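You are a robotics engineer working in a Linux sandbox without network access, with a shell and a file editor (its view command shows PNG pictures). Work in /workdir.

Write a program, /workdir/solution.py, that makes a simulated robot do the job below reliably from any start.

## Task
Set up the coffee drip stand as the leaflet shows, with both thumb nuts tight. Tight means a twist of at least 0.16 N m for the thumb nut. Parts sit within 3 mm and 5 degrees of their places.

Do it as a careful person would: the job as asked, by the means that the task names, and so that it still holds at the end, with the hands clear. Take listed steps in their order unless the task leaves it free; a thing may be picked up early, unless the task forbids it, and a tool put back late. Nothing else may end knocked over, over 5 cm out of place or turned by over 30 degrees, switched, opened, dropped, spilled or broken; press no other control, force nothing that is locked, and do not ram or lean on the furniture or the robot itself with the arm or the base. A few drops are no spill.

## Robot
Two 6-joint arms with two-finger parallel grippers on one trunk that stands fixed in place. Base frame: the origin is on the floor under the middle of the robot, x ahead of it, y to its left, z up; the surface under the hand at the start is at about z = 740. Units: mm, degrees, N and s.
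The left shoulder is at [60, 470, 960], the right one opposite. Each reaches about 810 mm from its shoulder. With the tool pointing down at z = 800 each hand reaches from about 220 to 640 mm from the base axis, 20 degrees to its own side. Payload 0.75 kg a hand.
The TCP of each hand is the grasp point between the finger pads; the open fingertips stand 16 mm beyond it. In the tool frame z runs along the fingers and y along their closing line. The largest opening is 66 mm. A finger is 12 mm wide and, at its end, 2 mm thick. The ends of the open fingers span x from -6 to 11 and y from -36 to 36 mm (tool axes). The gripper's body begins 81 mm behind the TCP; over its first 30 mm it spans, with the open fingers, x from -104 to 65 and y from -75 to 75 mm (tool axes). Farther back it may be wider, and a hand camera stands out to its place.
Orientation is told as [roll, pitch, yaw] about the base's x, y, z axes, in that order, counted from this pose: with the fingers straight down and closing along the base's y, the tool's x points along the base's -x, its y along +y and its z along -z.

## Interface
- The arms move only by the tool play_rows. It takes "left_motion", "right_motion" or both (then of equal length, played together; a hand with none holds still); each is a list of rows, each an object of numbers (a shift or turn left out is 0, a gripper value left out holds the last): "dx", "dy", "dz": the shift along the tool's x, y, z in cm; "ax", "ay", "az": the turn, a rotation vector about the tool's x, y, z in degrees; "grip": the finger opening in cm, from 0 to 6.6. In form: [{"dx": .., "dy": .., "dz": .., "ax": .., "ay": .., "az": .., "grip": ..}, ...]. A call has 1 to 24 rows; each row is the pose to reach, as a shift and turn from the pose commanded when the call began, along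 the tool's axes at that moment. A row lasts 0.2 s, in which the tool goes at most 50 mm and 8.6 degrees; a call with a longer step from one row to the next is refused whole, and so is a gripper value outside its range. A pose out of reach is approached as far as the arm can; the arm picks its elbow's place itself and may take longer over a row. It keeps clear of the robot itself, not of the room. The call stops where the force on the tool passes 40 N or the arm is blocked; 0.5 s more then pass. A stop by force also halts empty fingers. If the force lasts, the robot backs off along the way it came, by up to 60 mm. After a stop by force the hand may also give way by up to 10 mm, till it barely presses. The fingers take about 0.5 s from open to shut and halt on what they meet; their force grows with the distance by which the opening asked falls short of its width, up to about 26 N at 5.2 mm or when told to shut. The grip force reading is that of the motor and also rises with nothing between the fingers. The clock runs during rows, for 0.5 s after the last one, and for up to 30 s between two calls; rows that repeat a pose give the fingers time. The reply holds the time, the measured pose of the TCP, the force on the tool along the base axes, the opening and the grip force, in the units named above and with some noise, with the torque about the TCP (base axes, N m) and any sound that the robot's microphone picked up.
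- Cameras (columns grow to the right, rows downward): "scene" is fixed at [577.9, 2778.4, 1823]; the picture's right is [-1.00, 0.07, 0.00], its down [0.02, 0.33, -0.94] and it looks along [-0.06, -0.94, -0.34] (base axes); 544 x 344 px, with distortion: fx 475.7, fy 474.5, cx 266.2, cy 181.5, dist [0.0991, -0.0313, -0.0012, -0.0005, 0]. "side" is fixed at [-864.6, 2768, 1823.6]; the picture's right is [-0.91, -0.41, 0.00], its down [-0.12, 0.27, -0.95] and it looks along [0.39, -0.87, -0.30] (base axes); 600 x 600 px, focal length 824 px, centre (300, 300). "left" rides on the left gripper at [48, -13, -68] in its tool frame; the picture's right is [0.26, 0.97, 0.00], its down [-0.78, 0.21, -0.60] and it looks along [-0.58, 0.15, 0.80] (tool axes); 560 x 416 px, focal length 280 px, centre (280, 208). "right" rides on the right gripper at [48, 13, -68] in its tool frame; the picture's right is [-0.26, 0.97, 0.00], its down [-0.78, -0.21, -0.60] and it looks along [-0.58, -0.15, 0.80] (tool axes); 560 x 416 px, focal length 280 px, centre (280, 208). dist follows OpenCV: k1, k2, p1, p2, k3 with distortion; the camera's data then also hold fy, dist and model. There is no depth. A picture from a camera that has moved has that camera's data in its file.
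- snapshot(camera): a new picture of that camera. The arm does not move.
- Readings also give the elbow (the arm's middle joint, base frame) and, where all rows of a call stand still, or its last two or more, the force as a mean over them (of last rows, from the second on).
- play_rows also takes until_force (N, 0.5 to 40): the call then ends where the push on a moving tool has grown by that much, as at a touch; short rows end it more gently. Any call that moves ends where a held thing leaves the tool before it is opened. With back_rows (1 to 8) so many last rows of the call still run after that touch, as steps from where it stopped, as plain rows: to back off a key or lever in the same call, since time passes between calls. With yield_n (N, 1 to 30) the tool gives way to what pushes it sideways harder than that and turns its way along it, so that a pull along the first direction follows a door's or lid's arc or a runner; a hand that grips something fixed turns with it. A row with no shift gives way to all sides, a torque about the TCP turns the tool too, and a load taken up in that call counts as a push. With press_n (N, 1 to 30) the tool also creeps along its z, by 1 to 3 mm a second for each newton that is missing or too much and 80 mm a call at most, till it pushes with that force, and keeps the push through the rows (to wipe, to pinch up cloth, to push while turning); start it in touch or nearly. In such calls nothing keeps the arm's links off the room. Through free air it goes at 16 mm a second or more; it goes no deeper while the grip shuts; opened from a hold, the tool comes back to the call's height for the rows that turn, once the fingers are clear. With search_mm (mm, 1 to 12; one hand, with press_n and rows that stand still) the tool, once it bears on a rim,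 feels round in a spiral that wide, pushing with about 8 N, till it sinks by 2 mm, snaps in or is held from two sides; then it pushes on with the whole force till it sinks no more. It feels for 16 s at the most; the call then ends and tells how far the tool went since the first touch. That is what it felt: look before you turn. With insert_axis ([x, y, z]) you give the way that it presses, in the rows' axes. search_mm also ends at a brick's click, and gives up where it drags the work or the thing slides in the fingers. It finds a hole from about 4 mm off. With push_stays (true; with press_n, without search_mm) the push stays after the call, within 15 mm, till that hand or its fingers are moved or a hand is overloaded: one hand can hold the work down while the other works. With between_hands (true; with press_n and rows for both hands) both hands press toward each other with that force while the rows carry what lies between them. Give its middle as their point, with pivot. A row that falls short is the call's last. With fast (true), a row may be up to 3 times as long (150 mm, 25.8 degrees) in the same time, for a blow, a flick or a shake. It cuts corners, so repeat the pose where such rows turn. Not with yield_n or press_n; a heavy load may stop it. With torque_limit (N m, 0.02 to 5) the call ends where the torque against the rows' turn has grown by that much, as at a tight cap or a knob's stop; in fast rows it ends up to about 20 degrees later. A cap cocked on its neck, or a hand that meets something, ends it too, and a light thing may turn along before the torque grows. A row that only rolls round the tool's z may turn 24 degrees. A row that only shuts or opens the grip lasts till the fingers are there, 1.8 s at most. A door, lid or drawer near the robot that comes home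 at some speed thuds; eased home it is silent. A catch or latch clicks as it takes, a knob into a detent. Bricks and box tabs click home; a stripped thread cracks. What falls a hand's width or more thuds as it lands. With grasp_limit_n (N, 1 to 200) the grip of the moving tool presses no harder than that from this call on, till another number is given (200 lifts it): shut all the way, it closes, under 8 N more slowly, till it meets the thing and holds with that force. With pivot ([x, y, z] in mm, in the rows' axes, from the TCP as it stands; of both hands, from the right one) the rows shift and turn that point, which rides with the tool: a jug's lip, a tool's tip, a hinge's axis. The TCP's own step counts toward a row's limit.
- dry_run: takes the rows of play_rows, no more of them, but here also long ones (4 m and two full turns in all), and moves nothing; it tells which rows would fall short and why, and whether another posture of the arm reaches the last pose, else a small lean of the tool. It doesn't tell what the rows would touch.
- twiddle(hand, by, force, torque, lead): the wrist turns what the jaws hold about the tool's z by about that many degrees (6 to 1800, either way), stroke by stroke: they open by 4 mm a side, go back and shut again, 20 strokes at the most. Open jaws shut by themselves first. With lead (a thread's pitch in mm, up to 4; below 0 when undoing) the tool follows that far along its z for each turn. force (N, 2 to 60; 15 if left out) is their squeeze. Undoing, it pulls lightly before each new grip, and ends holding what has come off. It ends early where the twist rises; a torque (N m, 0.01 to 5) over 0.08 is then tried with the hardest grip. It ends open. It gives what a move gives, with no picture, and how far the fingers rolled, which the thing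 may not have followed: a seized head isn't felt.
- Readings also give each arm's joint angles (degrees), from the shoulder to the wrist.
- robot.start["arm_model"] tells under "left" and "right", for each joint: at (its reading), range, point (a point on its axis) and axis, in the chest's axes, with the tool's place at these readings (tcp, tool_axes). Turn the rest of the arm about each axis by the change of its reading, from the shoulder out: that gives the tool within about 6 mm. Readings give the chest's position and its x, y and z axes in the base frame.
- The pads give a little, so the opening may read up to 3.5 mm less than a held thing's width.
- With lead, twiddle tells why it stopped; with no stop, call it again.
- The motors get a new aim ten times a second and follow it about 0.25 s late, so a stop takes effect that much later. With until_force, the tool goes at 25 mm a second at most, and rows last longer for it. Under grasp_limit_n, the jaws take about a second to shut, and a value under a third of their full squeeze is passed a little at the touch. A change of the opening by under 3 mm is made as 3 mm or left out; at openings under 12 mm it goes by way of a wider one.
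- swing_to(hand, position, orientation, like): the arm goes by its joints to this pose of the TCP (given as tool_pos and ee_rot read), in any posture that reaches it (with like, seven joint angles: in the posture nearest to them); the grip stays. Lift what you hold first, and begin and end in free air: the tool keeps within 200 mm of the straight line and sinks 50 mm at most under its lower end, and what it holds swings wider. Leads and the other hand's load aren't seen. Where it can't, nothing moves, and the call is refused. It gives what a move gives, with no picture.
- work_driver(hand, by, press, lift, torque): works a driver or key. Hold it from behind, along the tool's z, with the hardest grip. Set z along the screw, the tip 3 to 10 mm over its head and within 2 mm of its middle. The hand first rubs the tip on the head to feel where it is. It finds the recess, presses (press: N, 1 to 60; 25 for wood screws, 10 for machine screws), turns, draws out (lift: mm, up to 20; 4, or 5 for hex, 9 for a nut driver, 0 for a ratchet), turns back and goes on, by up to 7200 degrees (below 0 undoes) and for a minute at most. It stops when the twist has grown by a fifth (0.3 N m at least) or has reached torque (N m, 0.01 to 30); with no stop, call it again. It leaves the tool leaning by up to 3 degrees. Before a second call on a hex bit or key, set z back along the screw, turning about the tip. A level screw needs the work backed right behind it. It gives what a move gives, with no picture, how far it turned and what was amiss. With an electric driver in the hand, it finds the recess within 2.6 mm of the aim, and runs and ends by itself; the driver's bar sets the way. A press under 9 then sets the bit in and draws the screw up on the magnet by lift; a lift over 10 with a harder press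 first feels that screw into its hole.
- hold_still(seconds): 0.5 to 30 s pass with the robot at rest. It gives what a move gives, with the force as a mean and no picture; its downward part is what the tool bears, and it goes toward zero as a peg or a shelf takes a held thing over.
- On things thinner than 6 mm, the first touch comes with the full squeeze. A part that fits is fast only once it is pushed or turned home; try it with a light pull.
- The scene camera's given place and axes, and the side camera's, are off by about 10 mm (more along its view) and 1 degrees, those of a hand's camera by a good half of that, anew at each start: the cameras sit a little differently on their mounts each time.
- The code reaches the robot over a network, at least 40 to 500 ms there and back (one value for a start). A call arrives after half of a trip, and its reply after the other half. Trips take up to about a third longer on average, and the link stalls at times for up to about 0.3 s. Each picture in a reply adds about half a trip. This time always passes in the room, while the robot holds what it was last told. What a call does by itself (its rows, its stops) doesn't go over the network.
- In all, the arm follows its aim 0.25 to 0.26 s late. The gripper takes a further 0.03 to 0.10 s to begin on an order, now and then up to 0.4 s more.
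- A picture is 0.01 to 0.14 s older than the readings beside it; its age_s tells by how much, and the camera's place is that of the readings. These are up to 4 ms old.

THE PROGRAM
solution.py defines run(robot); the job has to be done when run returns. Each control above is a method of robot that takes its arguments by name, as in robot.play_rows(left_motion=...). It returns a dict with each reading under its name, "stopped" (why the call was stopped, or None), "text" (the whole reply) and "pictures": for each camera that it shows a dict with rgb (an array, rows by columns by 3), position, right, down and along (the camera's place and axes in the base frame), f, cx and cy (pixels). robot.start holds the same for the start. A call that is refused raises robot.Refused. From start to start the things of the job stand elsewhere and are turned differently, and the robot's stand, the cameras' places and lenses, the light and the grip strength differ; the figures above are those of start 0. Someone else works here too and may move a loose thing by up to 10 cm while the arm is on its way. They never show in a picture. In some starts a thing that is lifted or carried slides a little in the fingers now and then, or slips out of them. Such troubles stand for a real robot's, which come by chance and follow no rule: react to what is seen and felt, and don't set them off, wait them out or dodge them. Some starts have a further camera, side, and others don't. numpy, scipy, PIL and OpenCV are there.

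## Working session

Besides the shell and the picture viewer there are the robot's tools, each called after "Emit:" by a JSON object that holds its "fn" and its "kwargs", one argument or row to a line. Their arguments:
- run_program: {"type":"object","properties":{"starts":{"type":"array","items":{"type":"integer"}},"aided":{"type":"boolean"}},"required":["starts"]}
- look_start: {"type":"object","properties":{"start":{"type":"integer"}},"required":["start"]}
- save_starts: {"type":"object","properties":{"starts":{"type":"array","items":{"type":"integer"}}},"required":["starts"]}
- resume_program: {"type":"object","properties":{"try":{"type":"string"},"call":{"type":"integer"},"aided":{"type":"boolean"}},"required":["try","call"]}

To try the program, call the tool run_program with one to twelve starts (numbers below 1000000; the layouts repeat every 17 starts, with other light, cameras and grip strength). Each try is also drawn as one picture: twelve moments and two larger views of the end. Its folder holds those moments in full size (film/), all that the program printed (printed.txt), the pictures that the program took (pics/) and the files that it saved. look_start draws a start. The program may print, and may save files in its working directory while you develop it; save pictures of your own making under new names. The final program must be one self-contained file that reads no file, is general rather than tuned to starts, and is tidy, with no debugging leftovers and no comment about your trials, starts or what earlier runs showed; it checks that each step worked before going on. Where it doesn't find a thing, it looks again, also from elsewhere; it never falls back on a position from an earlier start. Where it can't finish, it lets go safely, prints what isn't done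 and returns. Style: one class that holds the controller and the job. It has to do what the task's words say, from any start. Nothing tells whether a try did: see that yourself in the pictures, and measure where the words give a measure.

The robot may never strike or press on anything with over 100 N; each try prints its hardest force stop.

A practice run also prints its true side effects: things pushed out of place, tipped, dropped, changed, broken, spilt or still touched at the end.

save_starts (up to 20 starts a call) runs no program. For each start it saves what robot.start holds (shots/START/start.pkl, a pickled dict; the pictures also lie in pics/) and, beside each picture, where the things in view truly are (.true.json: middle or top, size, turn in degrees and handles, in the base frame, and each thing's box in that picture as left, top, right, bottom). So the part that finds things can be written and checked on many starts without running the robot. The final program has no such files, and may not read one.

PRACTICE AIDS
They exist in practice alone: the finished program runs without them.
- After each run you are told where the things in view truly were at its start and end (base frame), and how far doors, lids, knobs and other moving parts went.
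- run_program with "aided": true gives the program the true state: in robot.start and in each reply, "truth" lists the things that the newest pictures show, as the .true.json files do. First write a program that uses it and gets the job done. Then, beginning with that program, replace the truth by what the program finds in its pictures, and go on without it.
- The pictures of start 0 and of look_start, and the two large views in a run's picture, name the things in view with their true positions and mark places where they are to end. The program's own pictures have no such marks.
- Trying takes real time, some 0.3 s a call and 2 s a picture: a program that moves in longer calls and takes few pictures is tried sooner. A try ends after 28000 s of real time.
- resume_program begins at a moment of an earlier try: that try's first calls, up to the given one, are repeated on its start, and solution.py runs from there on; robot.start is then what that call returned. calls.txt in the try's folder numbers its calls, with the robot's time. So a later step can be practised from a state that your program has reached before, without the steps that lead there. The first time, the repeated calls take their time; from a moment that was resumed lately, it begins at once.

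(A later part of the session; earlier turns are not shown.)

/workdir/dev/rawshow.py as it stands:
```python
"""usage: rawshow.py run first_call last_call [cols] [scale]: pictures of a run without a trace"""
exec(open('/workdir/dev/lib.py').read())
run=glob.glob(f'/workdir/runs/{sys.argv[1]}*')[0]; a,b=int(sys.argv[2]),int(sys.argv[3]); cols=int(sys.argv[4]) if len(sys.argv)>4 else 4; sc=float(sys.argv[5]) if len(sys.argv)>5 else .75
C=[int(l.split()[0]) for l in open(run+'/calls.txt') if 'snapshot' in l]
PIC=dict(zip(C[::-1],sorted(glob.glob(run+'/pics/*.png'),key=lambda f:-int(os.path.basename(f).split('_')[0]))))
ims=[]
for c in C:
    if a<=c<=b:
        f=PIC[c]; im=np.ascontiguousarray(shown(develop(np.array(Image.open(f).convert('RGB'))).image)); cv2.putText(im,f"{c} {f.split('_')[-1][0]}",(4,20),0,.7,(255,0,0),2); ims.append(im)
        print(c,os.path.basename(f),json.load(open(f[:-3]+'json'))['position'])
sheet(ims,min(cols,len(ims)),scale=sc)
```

Emit:
{"fn": "run_program", "kwargs": {
  "starts": [226,228,229,230,231,238,239,240,242,244,249,254],
  "aided": false
}}

```text
start 226: the program ran to its end; ended at 1800 s after 891 calls; force stops 0; side effects: none; picture: runs/030_start226/film.png
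truly, at the start (base frame, mm): drip pan middle [653.0, 352.0, 756.0], turned -50.0 degrees; drip grid middle [645.0, -381.0, 762.0], turned -176.0 degrees; stand bridge middle [355.0, -53.0, 762.0], turned 87.0 degrees; coffee brush middle [370.0, -410.0, 787.0], turned -90.0 degrees; coffee beaker middle [556.0, 178.0, 785.0], turned -159.0 degrees; filter cup middle [584.0, -280.0, 777.0], turned 139.0 degrees; press disc middle [322.0, -251.0, 767.0], turned -77.0 degrees; filter lid middle [358.0, -340.0, 761.0], turned 59.0 degrees; stand post middle [430.0, 365.0, 825.0], turned -90.0 degrees; coffee beaker middle [343.0, 390.0, 785.0], turned 119.0 degrees; filter cup middle [480.0, -333.0, 777.0], turned -90.0 degrees; press disc middle [432.0, -454.0, 767.0], turned -126.0 degrees; filter lid middle [378.0, 300.0, 761.0], turned -90.0 degrees; stand post middle [495.0, 365.0, 825.0], turned -90.0 degrees; thumb nut middle [339.0, 174.0, 755.0], turned 33.0 degrees; thumb nut middle [311.0, 315.0, 749.0], turned 64.0 degrees
truly, at the end (base frame, mm): drip pan middle [510.0, -35.0, 775.0], turned -90.0 degrees; drip grid middle [510.0, -35.0, 788.0], turned 90.0 degrees; stand bridge middle [509.0, -35.0, 902.0], turned 90.0 degrees; coffee brush middle [509.0, -35.0, 917.0], turned 61.0 degrees; coffee beaker middle [509.0, 17.0, 821.0], turned -146.0 degrees; filter cup middle [509.0, 18.0, 921.0], turned 124.0 degrees; press disc middle [509.0, 17.0, 930.0], turned 11.0 degrees; filter lid middle [509.0, -86.0, 957.0], turned 169.0 degrees; stand post middle [510.0, 95.0, 843.0], turned -2.0 degrees; coffee beaker middle [510.0, -87.0, 821.0], turned -167.0 degrees; filter cup middle [509.0, -87.0, 921.0], turned -5.0 degrees; press disc middle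 [510.0, -87.0, 930.0], turned -156.0 degrees; filter lid middle [509.0, 18.0, 957.0], turned -44.0 degrees; stand post middle [510.0, -165.0, 843.0], turned 88.0 degrees; thumb nut middle [510.0, -165.0, 915.0], turned 153.0 degrees; thumb nut middle [510.0, 95.0, 915.0], turned -14.0 degrees

start 228: the program ran to its end; ended at 1794 s after 931 calls; force stops 0; side effects: none; picture: runs/030_start228/film.png
truly, at the start (base frame, mm): drip pan middle [635.0, 381.0, 757.0], turned 124.0 degrees; drip grid middle [588.0, -325.0, 766.0], turned -90.0 degrees; stand bridge middle [368.0, -35.0, 762.0], turned -90.0 degrees; coffee brush middle [370.0, -410.0, 787.0], turned -90.0 degrees; coffee beaker middle [549.0, 174.0, 785.0], turned -100.0 degrees; filter cup middle [418.0, -242.0, 777.0], turned -135.0 degrees; press disc middle [335.0, -250.0, 767.0], turned 79.0 degrees; filter lid middle [390.0, -325.0, 761.0], turned -90.0 degrees; stand post middle [430.0, 365.0, 825.0], turned -90.0 degrees; coffee beaker middle [450.0, 289.0, 785.0], turned -176.0 degrees; filter cup middle [483.0, -348.0, 777.0], turned -102.0 degrees; press disc middle [379.0, -472.0, 766.0], turned -124.0 degrees; filter lid middle [340.0, 409.0, 758.0], turned -147.0 degrees; stand post middle [495.0, 365.0, 825.0], turned -90.0 degrees; thumb nut middle [321.0, 188.0, 755.0], turned 50.0 degrees; thumb nut middle [363.0, 315.0, 755.0], turned -71.0 degrees
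truly, at the end (base frame, mm): drip pan middle [510.0, -34.0, 775.0], turned 90.0 degrees; drip grid middle [509.0, -33.0, 788.0], turned -90.0 degrees; stand bridge middle [510.0, -35.0, 902.0], turned -90.0 degrees; coffee brush middle [511.0, -35.0, 917.0], turned -136.0 degrees; coffee beaker middle [510.0, -85.0, 821.0], turned 173.0 degrees; filter cup middle [510.0, -86.0, 921.0], turned -50.0 degrees; press disc middle [511.0, -85.0, 930.0], turned 167.0 degrees; filter lid middle [510.0, -86.0, 957.0], turned 0.0 degrees; stand post middle [510.0, 95.0, 843.0], turned -1.0 degrees; coffee beaker middle [510.0, 18.0, 821.0], turned 77.0 degrees; filter cup middle [510.0, 18.0, 921.0], turned -131.0 degrees; press disc middle [510.0, 17.0, 930.0], turned 29.0 degrees; filter lid middle [510.0, 17.0, 957.0], turned 42.0 degrees; stand post middle [510.0, -165.0, 843.0], turned 87.0 degrees; thumb nut middle [510.0, -165.0, 915.0], turned -161.0 degrees; thumb nut middle [510.0, 95.0, 915.0], turned 21.0 degrees
setback: the beaker is not where it was
setback: the beaker sits askew

start 229: the program ran to its end; ended at 1880 s after 882 calls; force stops 0; side effects: none; picture: runs/030_start229/film.png
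truly, at the start (base frame, mm): drip pan middle [605.0, 306.0, 757.0], turned 60.0 degrees; drip grid middle [588.0, -325.0, 766.0], turned -90.0 degrees; stand bridge middle [352.0, -15.0, 762.0], turned -100.0 degrees; coffee brush middle [370.0, -410.0, 787.0], turned -90.0 degrees; coffee beaker middle [471.0, 204.0, 785.0], turned 92.0 degrees; filter cup middle [480.0, -245.0, 777.0], turned -90.0 degrees; press disc middle [361.0, -244.0, 767.0], turned -92.0 degrees; filter lid middle [352.0, -351.0, 761.0], turned -12.0 degrees; stand post middle [430.0, 365.0, 825.0], turned -90.0 degrees; coffee beaker middle [362.0, 415.0, 782.0], turned 1.0 degrees; filter cup middle [497.0, -335.0, 777.0], turned 4.0 degrees; press disc middle [433.0, -412.0, 767.0], turned -29.0 degrees; filter lid middle [348.0, 295.0, 761.0], turned -15.0 degrees; stand post middle [495.0, 365.0, 825.0], turned -90.0 degrees; thumb nut middle [311.0, 217.0, 749.0], turned 105.0 degrees; thumb nut middle [404.0, 215.0, 755.0], turned 147.0 degrees
truly, at the end (base frame, mm): drip pan middle [511.0, -35.0, 775.0], turned 90.0 degrees; drip grid middle [511.0, -35.0, 788.0], turned -90.0 degrees; stand bridge middle [510.0, -35.0, 902.0], turned -90.0 degrees; coffee brush middle [510.0, -34.0, 917.0], turned 60.0 degrees; coffee beaker middle [512.0, -87.0, 821.0], turned 32.0 degrees; filter cup middle [510.0, 17.0, 921.0], turned -120.0 degrees; press disc middle [510.0, 17.0, 930.0], turned -5.0 degrees; filter lid middle [511.0, -87.0, 957.0], turned 94.0 degrees; stand post middle [510.0, 94.0, 843.0], turned -1.0 degrees; coffee beaker middle [510.0, 18.0, 821.0], turned -177.0 degrees; filter cup middle [511.0, -87.0, 921.0], turned 93.0 degrees; press disc middle [510.0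, -87.0, 930.0], turned 47.0 degrees; filter lid middle [510.0, 17.0, 957.0], turned -122.0 degrees; stand post middle [510.0, -164.0, 843.0], turned -3.0 degrees; thumb nut middle [511.0, -164.0, 915.0], turned 80.0 degrees; thumb nut middle [510.0, 94.0, 915.0], turned -70.0 degrees
setback: the grid is not where it was

start 230: the program ran to its end; ended at 2099 s after 1056 calls; force stops 0; side effects: none; picture: runs/030_start230/film.png
truly, at the start (base frame, mm): drip pan middle [626.0, 329.0, 757.0], turned 134.0 degrees; drip grid middle [601.0, -443.0, 762.0], turned -75.0 degrees; stand bridge middle [385.0, -21.0, 762.0], turned 85.0 degrees; coffee brush middle [370.0, -410.0, 787.0], turned -90.0 degrees; coffee beaker middle [462.0, 267.0, 785.0], turned 91.0 degrees; filter cup middle [555.0, -241.0, 777.0], turned 105.0 degrees; press disc middle [371.0, -302.0, 767.0], turned 143.0 degrees; filter lid middle [458.0, -444.0, 761.0], turned 141.0 degrees; stand post middle [430.0, 365.0, 825.0], turned -90.0 degrees; coffee beaker middle [565.0, 172.0, 785.0], turned 5.0 degrees; filter cup middle [480.0, -333.0, 777.0], turned -90.0 degrees; press disc middle [345.0, -479.0, 764.0], turned 121.0 degrees; filter lid middle [340.0, 340.0, 761.0], turned -100.0 degrees; stand post middle [495.0, 365.0, 825.0], turned -90.0 degrees; thumb nut middle [311.0, 194.0, 749.0], turned 86.0 degrees; thumb nut middle [373.0, 237.0, 755.0], turned -136.0 degrees
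truly, at the end (base frame, mm): drip pan middle [511.0, -35.0, 775.0], turned 90.0 degrees; drip grid middle [512.0, -35.0, 788.0], turned -90.0 degrees; stand bridge middle [511.0, -35.0, 902.0], turned 90.0 degrees; coffee brush middle [512.0, -34.0, 917.0], turned -89.0 degrees; coffee beaker middle [511.0, 17.0, 821.0], turned -14.0 degrees; filter cup middle [511.0, 17.0, 921.0], turned -165.0 degrees; press disc middle [510.0, 16.0, 930.0], turned -126.0 degrees; filter lid middle [510.0, -88.0, 957.0], turned -113.0 degrees; stand post middle [511.0, 95.0, 843.0], turned -2.0 degrees; coffee beaker middle [512.0, -87.0, 821.0], turned -70.0 degrees; filter cup middle [511.0, -88.0, 921.0], turned 12.0 degrees; press disc middle [511.0, -88.0, 930.0], turned -112.0 degrees; filter lid middle [510.0, 16.0, 957.0], turned -10.0 degrees; stand post middle [511.0, -165.0, 843.0], turned -2.0 degrees; thumb nut middle [511.0, -165.0, 915.0], turned 61.0 degrees; thumb nut middle [511.0, 95.0, 915.0], turned -23.0 degrees
setback: the left arm was stopped: stopped in row 5 (left hand): the held thing left the tool; the commanded pose is now the measured one
setback: the disc cannot be seated as it is held

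start 231: the program ran to its end; ended at 1633 s after 869 calls; force stops 0; side effects: none; picture: runs/030_start231/film.png
truly, at the start (base frame, mm): drip pan middle [637.0, 328.0, 757.0], turned -59.0 degrees; drip grid middle [638.0, -368.0, 766.0], turned 114.0 degrees; stand bridge middle [368.0, -35.0, 762.0], turned -90.0 degrees; coffee brush middle [370.0, -410.0, 787.0], turned -90.0 degrees; coffee beaker middle [472.0, 180.0, 785.0], turned -90.0 degrees; filter cup middle [480.0, -245.0, 777.0], turned -90.0 degrees; press disc middle [345.0, -243.0, 767.0], turned 47.0 degrees; filter lid middle [482.0, -440.0, 761.0], turned -147.0 degrees; stand post middle [430.0, 365.0, 825.0], turned -90.0 degrees; coffee beaker middle [455.0, 262.0, 785.0], turned -25.0 degrees; filter cup middle [480.0, -333.0, 777.0], turned -90.0 degrees; press disc middle [376.0, -460.0, 767.0], turned -10.0 degrees; filter lid middle [335.0, 267.0, 761.0], turned 175.0 degrees; stand post middle [495.0, 365.0, 825.0], turned -90.0 degrees; thumb nut middle [358.0, 145.0, 755.0], turned 57.0 degrees; thumb nut middle [313.0, 349.0, 751.0], turned -123.0 degrees
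truly, at the end (base frame, mm): drip pan middle [510.0, -35.0, 775.0], turned -90.0 degrees; drip grid middle [509.0, -35.0, 788.0], turned 90.0 degrees; stand bridge middle [510.0, -35.0, 902.0], turned -90.0 degrees; coffee brush middle [511.0, -34.0, 917.0], turned -106.0 degrees; coffee beaker middle [510.0, -87.0, 821.0], turned -164.0 degrees; filter cup middle [510.0, 18.0, 921.0], turned -128.0 degrees; press disc middle [510.0, 17.0, 930.0], turned -13.0 degrees; filter lid middle [510.0, -86.0, 957.0], turned -42.0 degrees; stand post middle [510.0, 95.0, 843.0], turned -3.0 degrees; coffee beaker middle [509.0, 18.0, 821.0], turned -115.0 degrees; filter cup middle [510.0, -86.0, 921.0], turned -3.0 degrees; press disc middle [509.0, -87.0, 930.0], turned -70.0 degrees; filter lid middle [510.0, 18.0, 957.0], turned 69.0 degrees; stand post middle [510.0, -165.0, 843.0], turned -2.0 degrees; thumb nut middle [510.0, -164.0, 915.0], turned -160.0 degrees; thumb nut middle [510.0, 95.0, 915.0], turned -168.0 degrees

start 238: the program ran to its end; ended at 1972 s after 897 calls; force stops 0; side effects: none; picture: runs/030_start238/film.png
truly, at the start (base frame, mm): drip pan middle [574.0, 412.0, 757.0], turned 91.0 degrees; drip grid middle [538.0, -275.0, 766.0], turned -90.0 degrees; stand bridge middle [326.0, 74.0, 762.0], turned -96.0 degrees; coffee brush middle [320.0, -360.0, 787.0], turned -90.0 degrees; coffee beaker middle [422.0, 230.0, 785.0], turned -90.0 degrees; filter cup middle [418.0, -177.0, 777.0], turned 87.0 degrees; press disc middle [417.0, -398.0, 767.0], turned -103.0 degrees; filter lid middle [320.0, -220.0, 761.0], turned 55.0 degrees; stand post middle [380.0, 415.0, 825.0], turned -90.0 degrees; coffee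 beaker middle [536.0, 224.0, 785.0], turned 86.0 degrees; filter cup middle [430.0, -283.0, 777.0], turned -90.0 degrees; press disc middle [293.0, -428.0, 764.0], turned -179.0 degrees; filter lid middle [316.0, 340.0, 761.0], turned -166.0 degrees; stand post middle [445.0, 415.0, 825.0], turned -90.0 degrees; thumb nut middle [309.0, 427.0, 755.0], turned -130.0 degrees; thumb nut middle [436.0, 374.0, 755.0], turned 176.0 degrees
truly, at the end (base frame, mm): drip pan middle [461.0, 16.0, 775.0], turned -90.0 degrees; drip grid middle [461.0, 15.0, 788.0], turned -90.0 degrees; stand bridge middle [459.0, 15.0, 902.0], turned 90.0 degrees; coffee brush middle [460.0, 16.0, 917.0], turned -120.0 degrees; coffee beaker middle [461.0, 67.0, 821.0], turned -1.0 degrees; filter cup middle [459.0, 67.0, 921.0], turned -4.0 degrees; press disc middle [460.0, 67.0, 930.0], turned 0.0 degrees; filter lid middle [459.0, -37.0, 957.0], turned -18.0 degrees; stand post middle [460.0, 145.0, 843.0], turned -2.0 degrees; coffee beaker middle [461.0, -37.0, 821.0], turned 100.0 degrees; filter cup middle [460.0, -37.0, 921.0], turned -16.0 degrees; press disc middle [459.0, -37.0, 930.0], turned 3.0 degrees; filter lid middle [460.0, 67.0, 957.0], turned -2.0 degrees; stand post middle [460.0, -114.0, 843.0], turned 88.0 degrees; thumb nut middle [460.0, 145.0, 915.0], turned -147.0 degrees; thumb nut middle [460.0, -114.0, 915.0], turned -61.0 degrees
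setback: the beaker is not where it was

start 239: the program ran to its end; ended at 2309 s after 1057 calls; force stops 0; side effects: none; picture: runs/030_start239/film.png
truly, at the start (base frame, mm): drip pan middle [673.0, 364.0, 757.0], turned 160.0 degrees; drip grid middle [638.0, -275.0, 766.0], turned -90.0 degrees; stand bridge middle [392.0, 31.0, 762.0], turned -90.0 degrees; coffee brush middle [420.0, -360.0, 787.0], turned -90.0 degrees; coffee beaker middle [508.0, 239.0, 785.0], turned -70.0 degrees; filter cup middle [530.0, -195.0, 777.0], turned -90.0 degrees; press disc middle [436.0, -206.0, 767.0], turned 85.0 degrees; filter lid middle [440.0, -275.0, 761.0], turned -90.0 degrees; stand post middle [480.0, 415.0, 825.0], turned -90.0 degrees; coffee beaker middle [510.0, 348.0, 785.0], turned 25.0 degrees; filter cup middle [530.0, -283.0, 777.0], turned -90.0 degrees; press disc middle [486.0, -408.0, 767.0], turned 161.0 degrees; filter lid middle [372.0, 434.0, 759.0], turned -128.0 degrees; stand post middle [545.0, 415.0, 825.0], turned -90.0 degrees; thumb nut middle [652.0, 167.0, 755.0], turned -151.0 degrees; thumb nut middle [361.0, 256.0, 749.0], turned 120.0 degrees
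truly, at the end (base frame, mm): drip pan middle [558.0, 15.0, 775.0], turned 90.0 degrees; drip grid middle [558.0, 16.0, 788.0], turned -90.0 degrees; stand bridge middle [559.0, 15.0, 902.0], turned -91.0 degrees; coffee brush middle [559.0, 14.0, 917.0], turned -18.0 degrees; coffee beaker middle [559.0, -38.0, 821.0], turned -131.0 degrees; filter cup middle [558.0, -38.0, 921.0], turned -134.0 degrees; press disc middle [558.0, -38.0, 930.0], turned 42.0 degrees; filter lid middle [558.0, -37.0, 957.0], turned -29.0 degrees; stand post middle [560.0, 144.0, 843.0], turned -3.0 degrees; coffee beaker middle [559.0, 68.0, 821.0], turned -91.0 degrees; filter cup middle [559.0, 67.0, 921.0], turned -151.0 degrees; press disc middle [560.0, 67.0, 930.0], turned 89.0 degrees; filter lid middle [559.0, 68.0, 957.0], turned 66.0 degrees; stand post middle [558.0, -115.0, 843.0], turned 87.0 degrees; thumb nut middle [558.0, -115.0, 915.0], turned 5.0 degrees; thumb nut middle [560.0, 144.0, 915.0], turned 27.0 degrees
setback: the pan sits askew
setback: the beaker sits askew

start 240: the program ran to its end; ended at 2108 s after 1042 calls; force stops 0; side effects: none; picture: runs/030_start240/film.png
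truly, at the start (base frame, mm): drip pan middle [632.0, 255.0, 757.0], turned -90.0 degrees; drip grid middle [638.0, -325.0, 766.0], turned -90.0 degrees; stand bridge middle [418.0, -35.0, 762.0], turned -90.0 degrees; coffee brush middle [420.0, -410.0, 787.0], turned -90.0 degrees; coffee beaker middle [514.0, 199.0, 785.0], turned -100.0 degrees; filter cup middle [607.0, -484.0, 773.0], turned -171.0 degrees; press disc middle [534.0, -249.0, 767.0], turned 13.0 degrees; filter lid middle [482.0, -441.0, 761.0], turned -74.0 degrees; stand post middle [480.0, 365.0, 825.0], turned -90.0 degrees; coffee beaker middle [382.0, 343.0, 785.0], turned 87.0 degrees; filter cup middle [482.0, -349.0, 777.0], turned 154.0 degrees; press disc middle [363.0, -316.0, 766.0], turned -91.0 degrees; filter lid middle [376.0, 248.0, 761.0], turned -81.0 degrees; stand post middle [545.0, 365.0, 825.0], turned -90.0 degrees; thumb nut middle [419.0, 158.0, 755.0], turned -135.0 degrees; thumb nut middle [360.0, 163.0, 749.0], turned 126.0 degrees
truly, at the end (base frame, mm): drip pan middle [560.0, -34.0, 775.0], turned -90.0 degrees; drip grid middle [560.0, -35.0, 788.0], turned -90.0 degrees; stand bridge middle [560.0, -35.0, 902.0], turned -90.0 degrees; coffee brush middle [561.0, -34.0, 917.0], turned -92.0 degrees; coffee beaker middle [560.0, -86.0, 821.0], turned 160.0 degrees; filter cup middle [561.0, 18.0, 921.0], turned -66.0 degrees; press disc middle [561.0, 17.0, 930.0], turned -33.0 degrees; filter lid middle [560.0, -87.0, 957.0], turned -119.0 degrees; stand post middle [560.0, 95.0, 843.0], turned -2.0 degrees; coffee beaker middle [559.0, 19.0, 821.0], turned -3.0 degrees; filter cup middle [560.0, -87.0, 921.0], turned 110.0 degrees; press disc middle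 [561.0, -86.0, 930.0], turned 120.0 degrees; filter lid middle [560.0, 18.0, 957.0], turned -157.0 degrees; stand post middle [560.0, -165.0, 843.0], turned 87.0 degrees; thumb nut middle [560.0, -165.0, 915.0], turned -74.0 degrees; thumb nut middle [560.0, 95.0, 915.0], turned -36.0 degrees
setback: the disc is not where it was

start 242: the program ran to its end; ended at 1703 s after 921 calls; force stops 0; side effects: none; picture: runs/030_start242/film.png
truly, at the start (base frame, mm): drip pan middle [582.0, 205.0, 757.0], turned -90.0 degrees; drip grid middle [588.0, -375.0, 766.0], turned -90.0 degrees; stand bridge middle [368.0, -85.0, 762.0], turned -90.0 degrees; coffee brush middle [370.0, -460.0, 787.0], turned -90.0 degrees; coffee beaker middle [472.0, 130.0, 785.0], turned -90.0 degrees; filter cup middle [480.0, -295.0, 777.0], turned -90.0 degrees; press disc middle [336.0, -286.0, 767.0], turned -158.0 degrees; filter lid middle [366.0, -371.0, 761.0], turned 180.0 degrees; stand post middle [430.0, 315.0, 825.0], turned -90.0 degrees; coffee beaker middle [494.0, 242.0, 785.0], turned -179.0 degrees; filter cup middle [452.0, -464.0, 777.0], turned 102.0 degrees; press disc middle [546.0, -524.0, 765.0], turned -114.0 degrees; filter lid middle [378.0, 250.0, 761.0], turned -90.0 degrees; stand post middle [495.0, 315.0, 825.0], turned -90.0 degrees; thumb nut middle [308.0, 303.0, 754.0], turned -89.0 degrees; thumb nut middle [582.0, 356.0, 749.0], turned -85.0 degrees
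truly, at the end (base frame, mm): drip pan middle [511.0, -85.0, 775.0], turned -90.0 degrees; drip grid middle [511.0, -84.0, 788.0], turned -90.0 degrees; stand bridge middle [510.0, -84.0, 902.0], turned -90.0 degrees; coffee brush middle [511.0, -84.0, 917.0], turned -121.0 degrees; coffee beaker middle [512.0, -136.0, 821.0], turned -165.0 degrees; filter cup middle [510.0, -32.0, 921.0], turned -136.0 degrees; press disc middle [510.0, -137.0, 930.0], turned 126.0 degrees; filter lid middle [510.0, -136.0, 957.0], turned 29.0 degrees; stand post middle [510.0, 45.0, 843.0], turned -93.0 degrees; coffee beaker middle [512.0, -32.0, 821.0], turned 90.0 degrees; filter cup middle [511.0, -136.0, 921.0], turned -169.0 degrees; press disc middle [510.0, -33.0, 930.0], turned -10.0 degrees; filter lid middle [511.0, -32.0, 957.0], turned -166.0 degrees; stand post middle [510.0, -215.0, 843.0], turned 87.0 degrees; thumb nut middle [510.0, -215.0, 915.0], turned -20.0 degrees; thumb nut middle [510.0, 45.0, 915.0], turned 20.0 degrees

start 244: the program ran to its end; ended at 2174 s after 1164 calls; force stops 0; side effects: none; picture: runs/030_start244/film.png
truly, at the start (base frame, mm): drip pan middle [682.0, 255.0, 757.0], turned -90.0 degrees; drip grid middle [747.0, -361.0, 762.0], turned -125.0 degrees; stand bridge middle [468.0, -35.0, 762.0], turned -90.0 degrees; coffee brush middle [470.0, -410.0, 787.0], turned -90.0 degrees; coffee beaker middle [574.0, 195.0, 785.0], turned 91.0 degrees; filter cup middle [580.0, -245.0, 777.0], turned -90.0 degrees; press disc middle [451.0, -235.0, 767.0], turned -102.0 degrees; filter lid middle [490.0, -325.0, 761.0], turned -90.0 degrees; stand post middle [530.0, 365.0, 825.0], turned -90.0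 degrees; coffee beaker middle [443.0, 394.0, 785.0], turned 123.0 degrees; filter cup middle [580.0, -333.0, 777.0], turned -90.0 degrees; press disc middle [463.0, -478.0, 764.0], turned -134.0 degrees; filter lid middle [456.0, 260.0, 761.0], turned -80.0 degrees; stand post middle [595.0, 365.0, 825.0], turned -90.0 degrees; thumb nut middle [501.0, 152.0, 755.0], turned -49.0 degrees; thumb nut middle [413.0, 148.0, 753.0], turned -87.0 degrees
truly, at the end (base frame, mm): drip pan middle [611.0, -34.0, 775.0], turned -90.0 degrees; drip grid middle [610.0, -34.0, 788.0], turned -90.0 degrees; stand bridge middle [610.0, -33.0, 902.0], turned -90.0 degrees; coffee brush middle [610.0, -34.0, 917.0], turned 6.0 degrees; coffee beaker middle [612.0, 18.0, 821.0], turned 136.0 degrees; filter cup middle [610.0, -85.0, 921.0], turned -136.0 degrees; press disc middle [610.0, 20.0, 930.0], turned 17.0 degrees; filter lid middle [610.0, -86.0, 957.0], turned -15.0 degrees; stand post middle [610.0, -164.0, 843.0], turned 178.0 degrees; coffee beaker middle [611.0, -86.0, 821.0], turned 152.0 degrees; filter cup middle [610.0, 19.0, 921.0], turned -146.0 degrees; filter lid middle [610.0, 19.0, 957.0], turned -170.0 degrees; stand post middle [611.0, 96.0, 843.0], turned -3.0 degrees; thumb nut middle [610.0, -164.0, 915.0], turned -171.0 degrees; thumb nut middle [611.0, 96.0, 915.0], turned -50.0 degrees

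start 249: the program ran to its end; ended at 1257 s after 617 calls; force stops 0; side effects: none; picture: runs/030_start249/film.png
truly, at the start (base frame, mm): drip pan middle [638.0, 197.0, 757.0], turned 72.0 degrees; drip grid middle [647.0, -491.0, 762.0], turned 176.0 degrees; stand bridge middle [368.0, -135.0, 762.0], turned -90.0 degrees; coffee brush middle [370.0, -510.0, 787.0], turned -90.0 degrees; coffee beaker middle [460.0, 164.0, 785.0], turned -17.0 degrees; filter cup middle [480.0, -345.0, 777.0], turned -90.0 degrees; press disc middle [485.0, -420.0, 767.0], turned 53.0 degrees; filter lid middle [390.0, -425.0, 761.0], turned -90.0 degrees; stand post middle [430.0, 265.0, 825.0], turned -90.0 degrees; coffee beaker middle [328.0, 183.0, 785.0], turned -13.0 degrees; filter cup middle [573.0, -396.0, 777.0], turned 97.0 degrees; press disc middle [313.0, -344.0, 766.0], turned -100.0 degrees; filter lid middle [354.0, 275.0, 761.0], turned -62.0 degrees; stand post middle [495.0, 265.0, 825.0], turned -90.0 degrees; thumb nut middle [361.0, 112.0, 755.0], turned -133.0 degrees; thumb nut middle [605.0, -87.0, 755.0], turned 173.0 degrees
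truly, at the end (base frame, mm): drip pan middle [510.0, -135.0, 775.0], turned 90.0 degrees; drip grid middle [510.0, -135.0, 788.0], turned -90.0 degrees; stand bridge middle [368.0, -135.0, 762.0], turned -90.0 degrees; coffee brush middle [370.0, -510.0, 787.0], turned -90.0 degrees; coffee beaker middle [509.0, -81.0, 821.0], turned -113.0 degrees; filter cup middle [480.0, -345.0, 777.0], turned -90.0 degrees; press disc middle [485.0, -420.0, 767.0], turned 53.0 degrees; filter lid middle [390.0, -425.0, 761.0], turned -90.0 degrees; stand post middle [510.0, -265.0, 843.0], turned 179.0 degrees; coffee beaker middle [510.0, -186.0, 821.0], turned 1.0 degrees; filter cup middle [573.0, -396.0, 777.0], turned 97.0 degrees; press disc middle [312.0, -344.0, 765.0], turned -100.0 degrees; filter lid middle [354.0, 275.0, 761.0], turned -62.0 degrees; stand post middle [580.0, -4.0, 775.0], turned -180.0 degrees; thumb nut middle [361.0, 112.0, 755.0], turned -133.0 degrees; thumb nut middle [421.0, 11.0, 755.0], turned 158.0 degrees
setback: the grip on the nut is blocked
setback: the grip on the pan is blocked
setback: the post is not in its seat
setback: the post is not where it was
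setback: no grip takes the post to its place
setback: no grip takes the post to its place
setback: no grip takes the post to its place
setback: no grip takes the post to its place
setback: no grip takes the post to its place
setback: no grip takes the post to its place
setback: no grip takes the post to its place
setback: no grip takes the post to its place
setback: no grip takes the post to its place
setback: no grip takes the post to its place
setback: no grip takes the post to its place
setback: no grip takes the post to its place
setback: no grip takes the post to its place
Not done: post, bridge, nut, cup, disc, lid, brush. The reason: no grip takes the post to its place.

start 254: the program ran to its end; ended at 2494 s after 1303 calls; force stops 2, the hardest at 47 N; side effects: none; picture: runs/030_start254/film.png
truly, at the start (base frame, mm): drip pan middle [683.0, 362.0, 757.0], turned -77.0 degrees; drip grid middle [686.0, -359.0, 762.0], turned -90.0 degrees; stand bridge middle [418.0, 15.0, 762.0], turned -90.0 degrees; coffee brush middle [420.0, -360.0, 787.0], turned -90.0 degrees; coffee beaker middle [522.0, 230.0, 785.0], turned -90.0 degrees; filter cup middle [618.0, -182.0, 777.0], turned -15.0 degrees; press disc middle [509.0, -180.0, 767.0], turned -108.0 degrees; filter lid middle [504.0, -421.0, 760.0], turned 148.0 degrees; stand post middle [480.0, 415.0, 825.0], turned -90.0 degrees; coffee beaker middle [556.0, 346.0, 785.0], turned 59.0 degrees; filter cup middle [545.0, -270.0, 777.0], turned 99.0 degrees; press disc middle [595.0, -413.0, 767.0], turned -155.0 degrees; filter lid middle [421.0, 305.0, 761.0], turned -102.0 degrees; stand post middle [545.0, 415.0, 825.0], turned -90.0 degrees; thumb nut middle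 [430.0, 213.0, 755.0], turned -90.0 degrees; thumb nut middle [363.0, 374.0, 751.0], turned -64.0 degrees
truly, at the end (base frame, mm): drip pan middle [559.0, 16.0, 775.0], turned -89.0 degrees; drip grid middle [560.0, 17.0, 788.0], turned -89.0 degrees; stand bridge middle [558.0, 15.0, 902.0], turned -89.0 degrees; coffee brush middle [558.0, 15.0, 917.0], turned -14.0 degrees; coffee beaker middle [559.0, -34.0, 821.0], turned -164.0 degrees; filter cup middle [560.0, -36.0, 921.0], turned -44.0 degrees; press disc middle [560.0, -36.0, 930.0], turned -136.0 degrees; filter lid middle [560.0, -35.0, 957.0], turned -108.0 degrees; coffee beaker middle [558.0, 70.0, 821.0], turned -48.0 degrees; filter cup middle [557.0, 67.0, 921.0], turned -60.0 degrees; press disc middle [558.0, 68.0, 930.0], turned 155.0 degrees; filter lid middle [557.0, 68.0, 957.0], turned -176.0 degrees; stand post middle [560.0, -114.0, 843.0], turned -92.0 degrees; thumb nut middle [556.0, 146.0, 915.0], turned 116.0 degrees; thumb nut middle [560.0, -114.0, 915.0], turned -18.0 degrees
setback: the fingers are held up at the pan
setback: the left arm was stopped: stopped in row 6 (left hand): the held thing left the tool; the commanded pose is now the measured one
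setback: the left arm was stopped: stopped in row 3 (left hand): the force on the tool passed its limit at 42 N (the readings are from after the stop); the commanded pose is now the measured one
setback: the left arm was stopped: stopped in row 3 (left hand): the force on the tool passed its limit at 47 N (the readings are from after the stop); the commanded pose is now the measured one
setback: the left arm was stopped: out of reach
setback: the stand has moved
```

```bash
cd /workdir && python3 dev/rawshow.py 030_start249 330 470 6 0.45 | tr '\n' ';' | cut -c1-2600
```

```text
336 380_left.png [436.4, -12.1, 935.8];338 382_right.png [585.7, -243.2, 910.5];343 387_left.png [493.3, 96.2, 890.4];348 393_right.png [509.0, -14.2, 1053.6];353 398_left.png [465.9, 84.5, 896.7];359 404_right.png [440.9, -128.8, 1079.5];362 408_right.png [339.5, 29.2, 1043.2];365 411_right.png [453.2, -132.6, 1075.7];368 414_right.png [512.6, -190.3, 1057.7];371 417_right.png [395.5, -80.1, 1085.8];374 420_right.png [511.2, -192.3, 1045.2];377 424_right.png [549.7, -272.9, 1046.3];380 427_right.png [550.9, -308.9, 1042.4];385 432_left.png [567.4, 30.7, 890.9];392 440_right.png [404.8, -64.9, 1019.6];395 443_right.png [464.7, -131.0, 1023.2];399 447_left.png [463.9, 91.9, 984.3];403 452_right.png [403.8, -5.7, 983.0];406 455_right.png [475.6, -106.1, 992.8];409 458_right.png [515.1, -152.4, 986.0];412 461_right.png [337.6, -23.3, 990.9];415 464_right.png [336.2, -11.9, 918.2];422 471_right.png [337.2, -9.7, 923.2];426 475_right.png [451.6, -247.5, 953.0];430 480_left.png [390.1, -69.4, 937.4];440 490_right.png [436.1, -249.5, 1013.4];442 492_left.png [389.1, -69.4, 936.8];449 499_right.png [434.7, -77.4, 1021.7];452 502_right.png [406.7, 6.4, 981.8];455 505_right.png [494.5, -120.6, 993.5];458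 509_right.png [548.7, -180.4, 976.8];463 514_right.png [437.1, -78.2, 1013.3];466 517_right.png [408.9, -27.5, 987.9];469 520_right.png [435.3, -49.3, 999.2];
```

View /workdir/v/a.png

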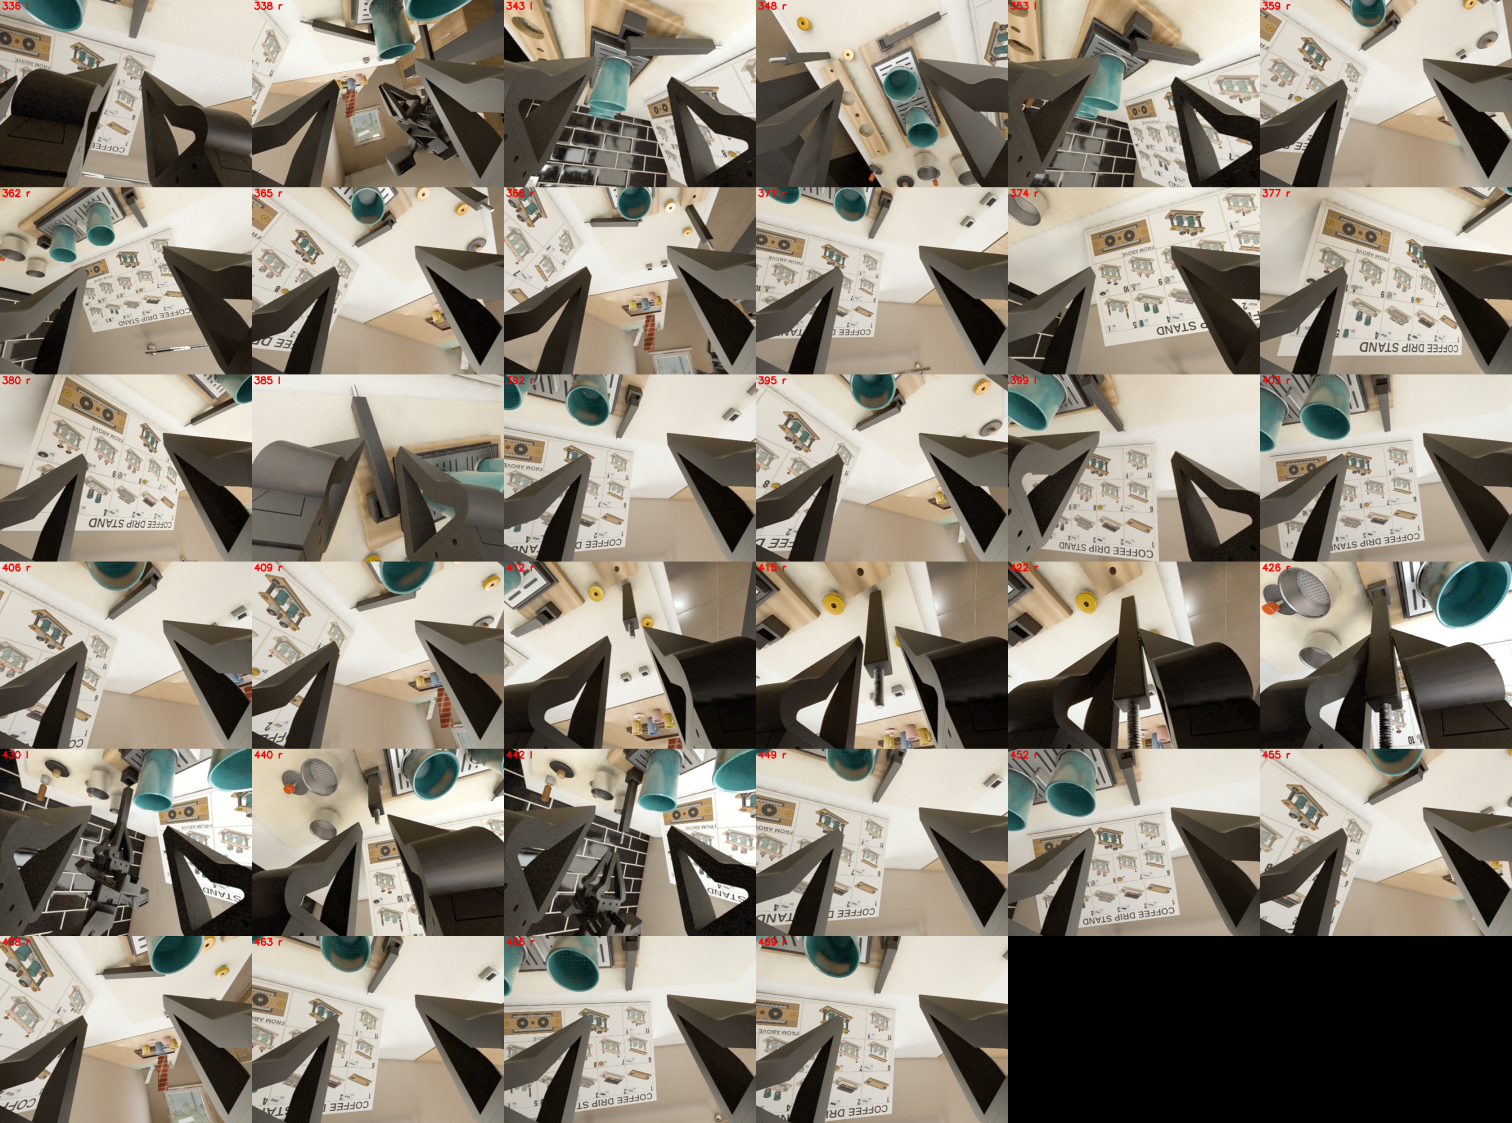

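```bash
cd /workdir && sed -n 300,340p runs/030_start249/calls.txt | tr '\n' ';'; python3 dev/rawshow.py 030_start249 296 338 3 0.85; cat src/h_motion.py
```

```text
300 568.9 s play_rows;301 571.8 s play_rows;302 573.2 s play_rows;303 574.4 s hold_still;304 574.5 s snapshot;305 581.4 s play_rows;306 582.5 s play_rows;307 583.7 s hold_still;308 583.8 s snapshot;309 586.8 s play_rows;310 588.0 s hold_still;311 588.1 s snapshot;312 590.0 s play_rows;313 591.3 s play_rows;314 592.6 s play_rows;315 594.3 s play_rows;316 599.7 s play_rows;317 601.2 s play_rows;318 606.7 s play_rows;319 608.1 s play_rows;320 609.9 s play_rows;321 615.4 s play_rows;322 617.0 s play_rows;323 622.5 s play_rows;324 624.0 s play_rows;325 629.4 s play_rows;326 630.9 s play_rows;327 632.8 s play_rows;328 638.2 s play_rows;329 639.7 s play_rows;330 641.4 s play_rows;331 646.8 s play_rows;332 648.3 s play_rows;333 649.5 s play_rows;334 651.7 s play_rows;335 652.9 s hold_still;336 653.0 s snapshot;337 654.7 s hold_still;338 654.8 s snapshot;339 660.9 s play_rows;340 661.9 s play_rows;299 340_left.png [482.1, 336.3, 887.7]
304 346_left.png [438.3, -14.4, 911.5]
308 350_right.png [574.9, -200.7, 902.2]
311 353_right.png [584.7, -243.4, 905.4]
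336 380_left.png [436.4, -12.1, 935.8]
338 382_right.png [585.7, -243.2, 910.5]
    # ------------------------------------------------------------ moving

    def send(self, arm, poses, grip=None, **options):
        """Plays commanded poses, a row each, in one call. Tells whether they all ran."""
        rows = [dict(zip(('dx', 'dy', 'dz', 'ax', 'ay', 'az'), map(float, delta(inv(arm.aim) @ T, np.eye(4)) / spread(10, 1)))) for T in poses]
        if grip is not None:
            rows[0]['grip'] = float(np.clip(grip, 0, OPEN)) / 10
        self.note(self.robot.play_rows(**{arm.name + '_motion': rows}, **options))
        ran = not self.reply['stopped'] and 'out of reach' not in self.reply['text']
        arm.aim = poses[-1] if ran else forward(arm.side, arm.q)
        return ran

    def play(self, arm, aims, grip=None, **options):
        """Plays commanded poses in steps that a row can take. After a stop the arm is made to stay where it is."""
        poses = [arm.aim]
        for T in aims:
            twist, start = delta(T, poses[-1]), poses[-1]
            count = int(max(norm(twist[:3]) / 48, norm(twist[3:]) / (8.4 * DEG))) + 1
            poses += [nudge(start, twist * (k + 1) / count) for k in range(count)]
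        for first in range(1, len(poses), 24):
            if not self.send(arm, poses[first:first + 24], grip, **options):
                arm.stop = self.reply['stopped'] or 'out of reach'
                arm.doubt[:, 0, 0] += (.1 * DEG + PLAY / 2) ** 2
                self.send(arm, [self.command_for(arm, arm.q)])
                if 'torque_limit' not in options or 'torque' not in arm.stop:
                    raise RuntimeError('the %s arm was stopped: %s' % (arm.name, arm.stop))
                return False
        return True

    def command_for(self, arm, q):
        return forward(arm.side, q - DROOP * sagging(arm.side, q))

    def drive(self, arm, path, grip=None, free=True, **options):
        """Follows joint readings, a row each. Each joint is led by the play that its friction gives it."""
        steps = np.diff(np.vstack([arm.q, path]), axis=0)
        heading = np.sign(steps) * (np.abs(steps).sum(0) > .5 * SCATTER)
        led = path + heading * arm.play
        rows = np.clip(np.vstack([led, led[-1], path[-1]]), JOINT_LOW - [0, 0, 4 * DEG, 0, 0, 0], JOINT_HIGH + [0, 0, 4 * DEG, 0, 0, 0])
        done = self.play(arm, self.command_for(arm, rows), grip, **options)
        if done and free:
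            self.learn_play(arm, path[-1], heading[-1], np.abs(steps).sum())
        return done

    def learn_play(self, arm, goal, heading, way):
        """Splits each joint's miss into an error of the commanded pose and an error of the play."""
        arm.doubt += np.diag([.03 * DEG + .0015 * way, .015 * DEG + .0007 * way]) ** 2 * (.5 + PLAY / DEG)[:, None, None] ** 2
        H = np.c_[np.abs(heading), -heading][:, None]
        link = arm.doubt @ H.transpose(0, 2, 1)
        gain = link / (H @ link + SCATTER[:, None, None] ** 2)
        arm.doubt -= gain @ H @ arm.doubt
        offset, more = gain[..., 0].T * np.clip(arm.q - goal, -2 * DEG, 2 * DEG)
        arm.aim, arm.play = self.command_for(arm, goal + offset), np.clip(arm.play + more, 0, 1.8 * DEG)

    def move(self, arm, goal, pace, free=True):
        """Takes the tool straight to a true pose, at about pace mm a row."""
        start = self.tool(arm)
        twist = delta(goal, start)
        shares = eased(max(norm(twist[:3]) / pace, norm(twist[3:]) / (5 * DEG)))
        self.drive(arm, self.joints_for(arm, nudge(start, shares * twist)), free=free)

    def settle(self, arm, goal, within, free=True):
        """Takes the tool to a true pose and then takes out what it misses."""
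        for _ in range(4):
            if norm(delta(goal, self.tool(arm)) * [1, 1, .5 * free, 80, 80, 80]) < within:
                break
            self.move(arm, goal, 8, free=free)

    def set_grip(self, arm, width):
        self.play(arm, [arm.aim], width)

    def travel(self, arm, goal, grip=None):
        """Takes the tool to a true pose round all that is in the way."""
        stops = self.find_way(arm, goal, max(arm.width, grip or 0))
        self.drive(arm, joint_path(arm.side, [arm.q, *stops]), grip)

    def park(self, arm):
        goal = hand_pose([300, 400 * arm.side, 1060])
        if norm(delta(goal, self.tool(arm))) > 40:
            self.travel(arm, goal, None if arm.load else OPEN)
```

View /workdir/v/a.png

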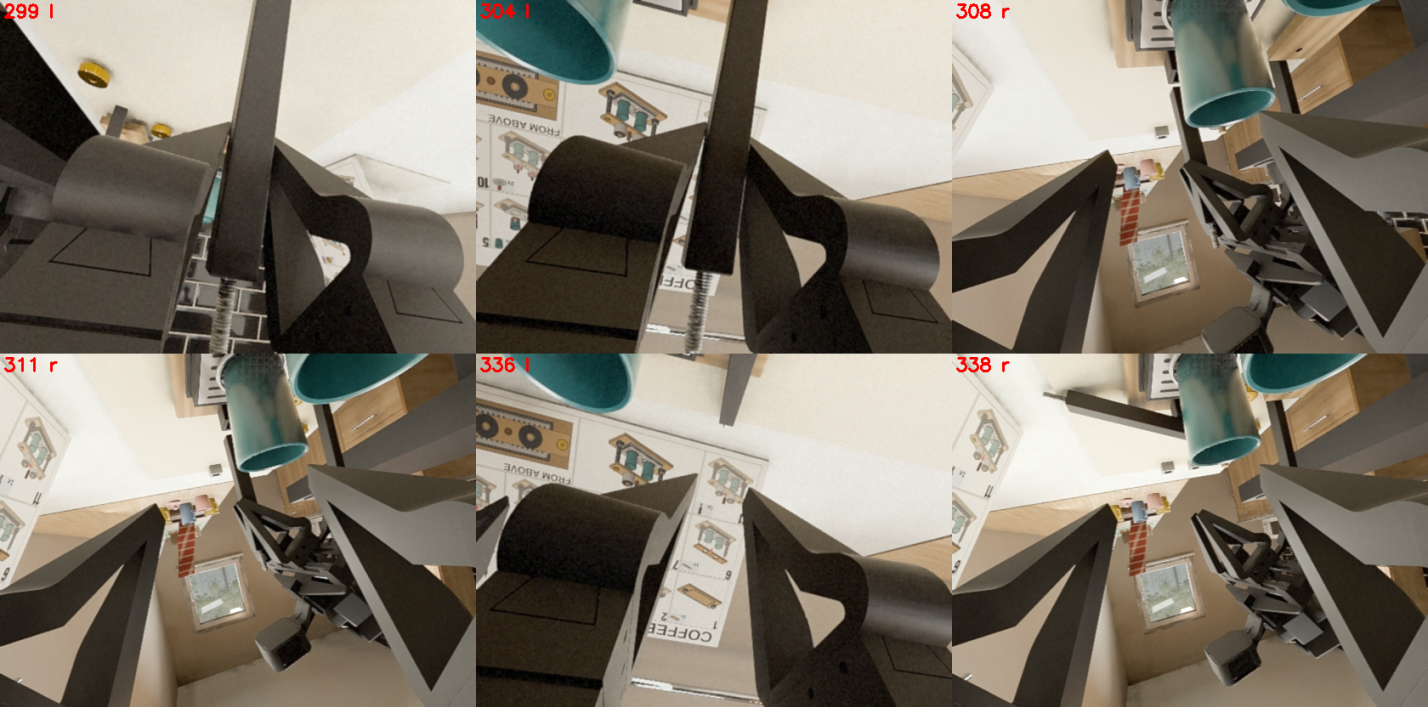

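```bash
cd /workdir && cat src/j_planning.py | sed -n 1,60p; python3 dev/rawshow.py 030_start254 1 2000 16 0.17 > /tmp/l.txt; awk '{printf "%s%s ", $1, substr($2,index($2,"_")+1,1)}' /tmp/l.txt; grep -v -E "play_rows *$|hold_still *$|snapshot *$" runs/030_start254/calls.txt | head
```

```text
    # ------------------------------------------------------------ planning

    def other(self, arm):
        return self.arms[arm is self.arms[0]]

    def obstacles(self, but=None):
        """The robot's body, the furniture and all things that stand by themselves."""
        standing = [(thing.shape, thing.pose) for thing in self.things if not thing.holder and thing is not but]
        return [(BODY, pose()), (FIXTURES, self.board), *standing]

    def pose_cost(self, arm, T, width, bodies, load=None, extra=0., mind_other=False, spare=0.):
        """The cost of tool poses by how near the arm comes to anything; infinite where it would touch."""
        centres, radii, wanted = arm_balls(arm.side, T, width, load)
        reach = radii + wanted + extra
        gap = gaps(bodies, centres, reach)
        if mind_other:
            other = self.other(arm)
            balls = arm_balls(other.side, self.tool(other), other.width, other.load)
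            near = np.flatnonzero(norm(centres[:, ::6, None] - balls[0][::4]).min((1, 2)) < 250)
            gap[near] = np.minimum(gap[near], ball_gaps(centres[near], balls))
        inside = (radii + 10 - gaps([(LEAFLET, self.board @ LEAFLET_PLACE)], centres, radii + 10)).max(-1)
        return crowding(((gap - radii + spare) / (wanted + extra)).min(-1)) + (inside / 20) ** 2

    def holding_costs(self, arm, thing, T, width, room, own=(), chosen=False):
        """The cost of each tool pose for taking or leaving a part, with the fingers opening by room on each side.

        Margins shrink for a pose that has been chosen already, and after setbacks. Poses that failed cost more."""
        cost, fit = np.full(T.shape[:-2], np.inf), T[..., Z, Z] < .4
        if fit.any():
            stations = T[fit], shifted(T[fit], rise_of(thing.kind) * UP), backed(T[fit], 50)
            cost[fit] = np.max([strain(self.joints_for(arm, at), (not chosen) * .7 * DEG) for at in stations], 0)
        for failed in self.shunned:
            cost += 2 * ramp(norm(norm((T - failed) * [60, 60, 60, 1])), 40, 0)
        width, worst, bodies = np.broadcast_to(width, cost.shape), np.zeros(cost.shape), self.obstacles(thing)
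        spare = .4 * min(self.setbacks, 4) + 1.5 * chosen
        for way, opening, more in [(way, opened(width, room), own) for way in (0, 12, 25, 50)] + [(0, width + 2, ())]:
            fit = np.isfinite(cost + worst)
            if fit.any():
                worst[fit] = np.maximum(worst[fit], self.pose_cost(arm, backed(T[fit], way), opening[fit], [*bodies, *more], spare=spare))
        return cost + worst

    def blocked(self, arm, thing, T, width, room):
        return np.isinf(self.holding_costs(arm, thing, T[None], width, room, chosen=True)[0])

    def grip_costs(self, thing, W, room, wanted):
        """The cost for each arm of each wanted grip, in each turn of the part's symmetry, with the part at W."""
        grips = GRIPS[thing.kind]
        costs = np.full((2, len(grips.cost), len(grips.spins)), np.inf)
        for arm, cost, rows in zip(self.arms, costs, map(np.flatnonzero, wanted)):
            T = W @ grips.spins @ grips.pose[rows, None]
            cost[rows] = self.holding_costs(arm, thing, T, grips.width[rows, None], room, [(thing.shape, W)])
        return costs

    def way_costs(self, arm, ways, width):
        """The cost of ways through the air, each given by its stops as joint readings. A load is kept low and over the counter."""
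        lengths = norm(np.diff(forward(arm.side, ways)[..., :3, 3], axis=1)) + 150 * norm(np.diff(ways, axis=1))
        counts = np.int32(lengths.max(0) / 28) + 1
        q = np.concatenate([np.linspace(ways[:, k], ways[:, k + 1], count + 1, axis=1)[:, 1:] for k, count in enumerate(counts)], 1)
        T = self.tool(arm, q.reshape(-1, 6))
        near = np.minimum(self.pose_cost(arm, T, width, self.obstacles(), arm.load, 25, True), 200).reshape(len(ways), -1)
5l 8l 11l 14l 17l 20l 23l 27r 30r 33r 36r 39r 42r 45r 49r 52r 55r 58r 62l 65l 68l 71l 74l 77l 86l 89l 97l 104l 107l 110l 113l 116l 119l 127l 132l 135r 138r 152l 156r 159r 177l 179r 183l 187r 190r 193r 199r 203r 210l 213l 221l 224l 227r 230r 243l 245r 249l 252l 260l 265l 268r 279l 281r 285l 288l 291l 299l 304l 307r 311r 322l 326r 335l 337r 341l 346r 351l 354l 359l 363l 366r 374r 377r 383r 387r 390l 401r 403l 407l 410l 416l 421l 424r 427r 438l 440r 444r 447r 450r 453r 457l 460l 468l 473l 476r 479r 489l 491r 496l 499l 509l 512l 521l 524l 532l 538l 541r 555l 558r 567l 569r 574l 577l 585l 588l 591r 606l 609r 612r 624l 627r 630r 642l 644r 648l 651l 749l 755l 805l 807r 811r 814r 933r 935l 938r 941r 948r 956r 959l 962l 966r 975r 993l 997r 1000r 1006r 1011r 1014l 1024r 1026l 1030l 1033l 1040l 1044l 1047r 1050r 1068l 1070r 1074l 1078r 1081r 1088r 1094r 1101r 1104r 1109r 1113r 1116l 1126r 1128l 1132r 1137l 1140l 1148l 1153l 1156r 1159r 1169l 1171r 1176r 1179r 1184r 1189r 1192l 1195l 1206r 1208l 1213l 1216l 1223l 1228l 1231r 1234r 1247l 1250r 1253r 1262l 1264r 1269r 1272r 1279r 1284r 1287l 1295r 1297l 
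```

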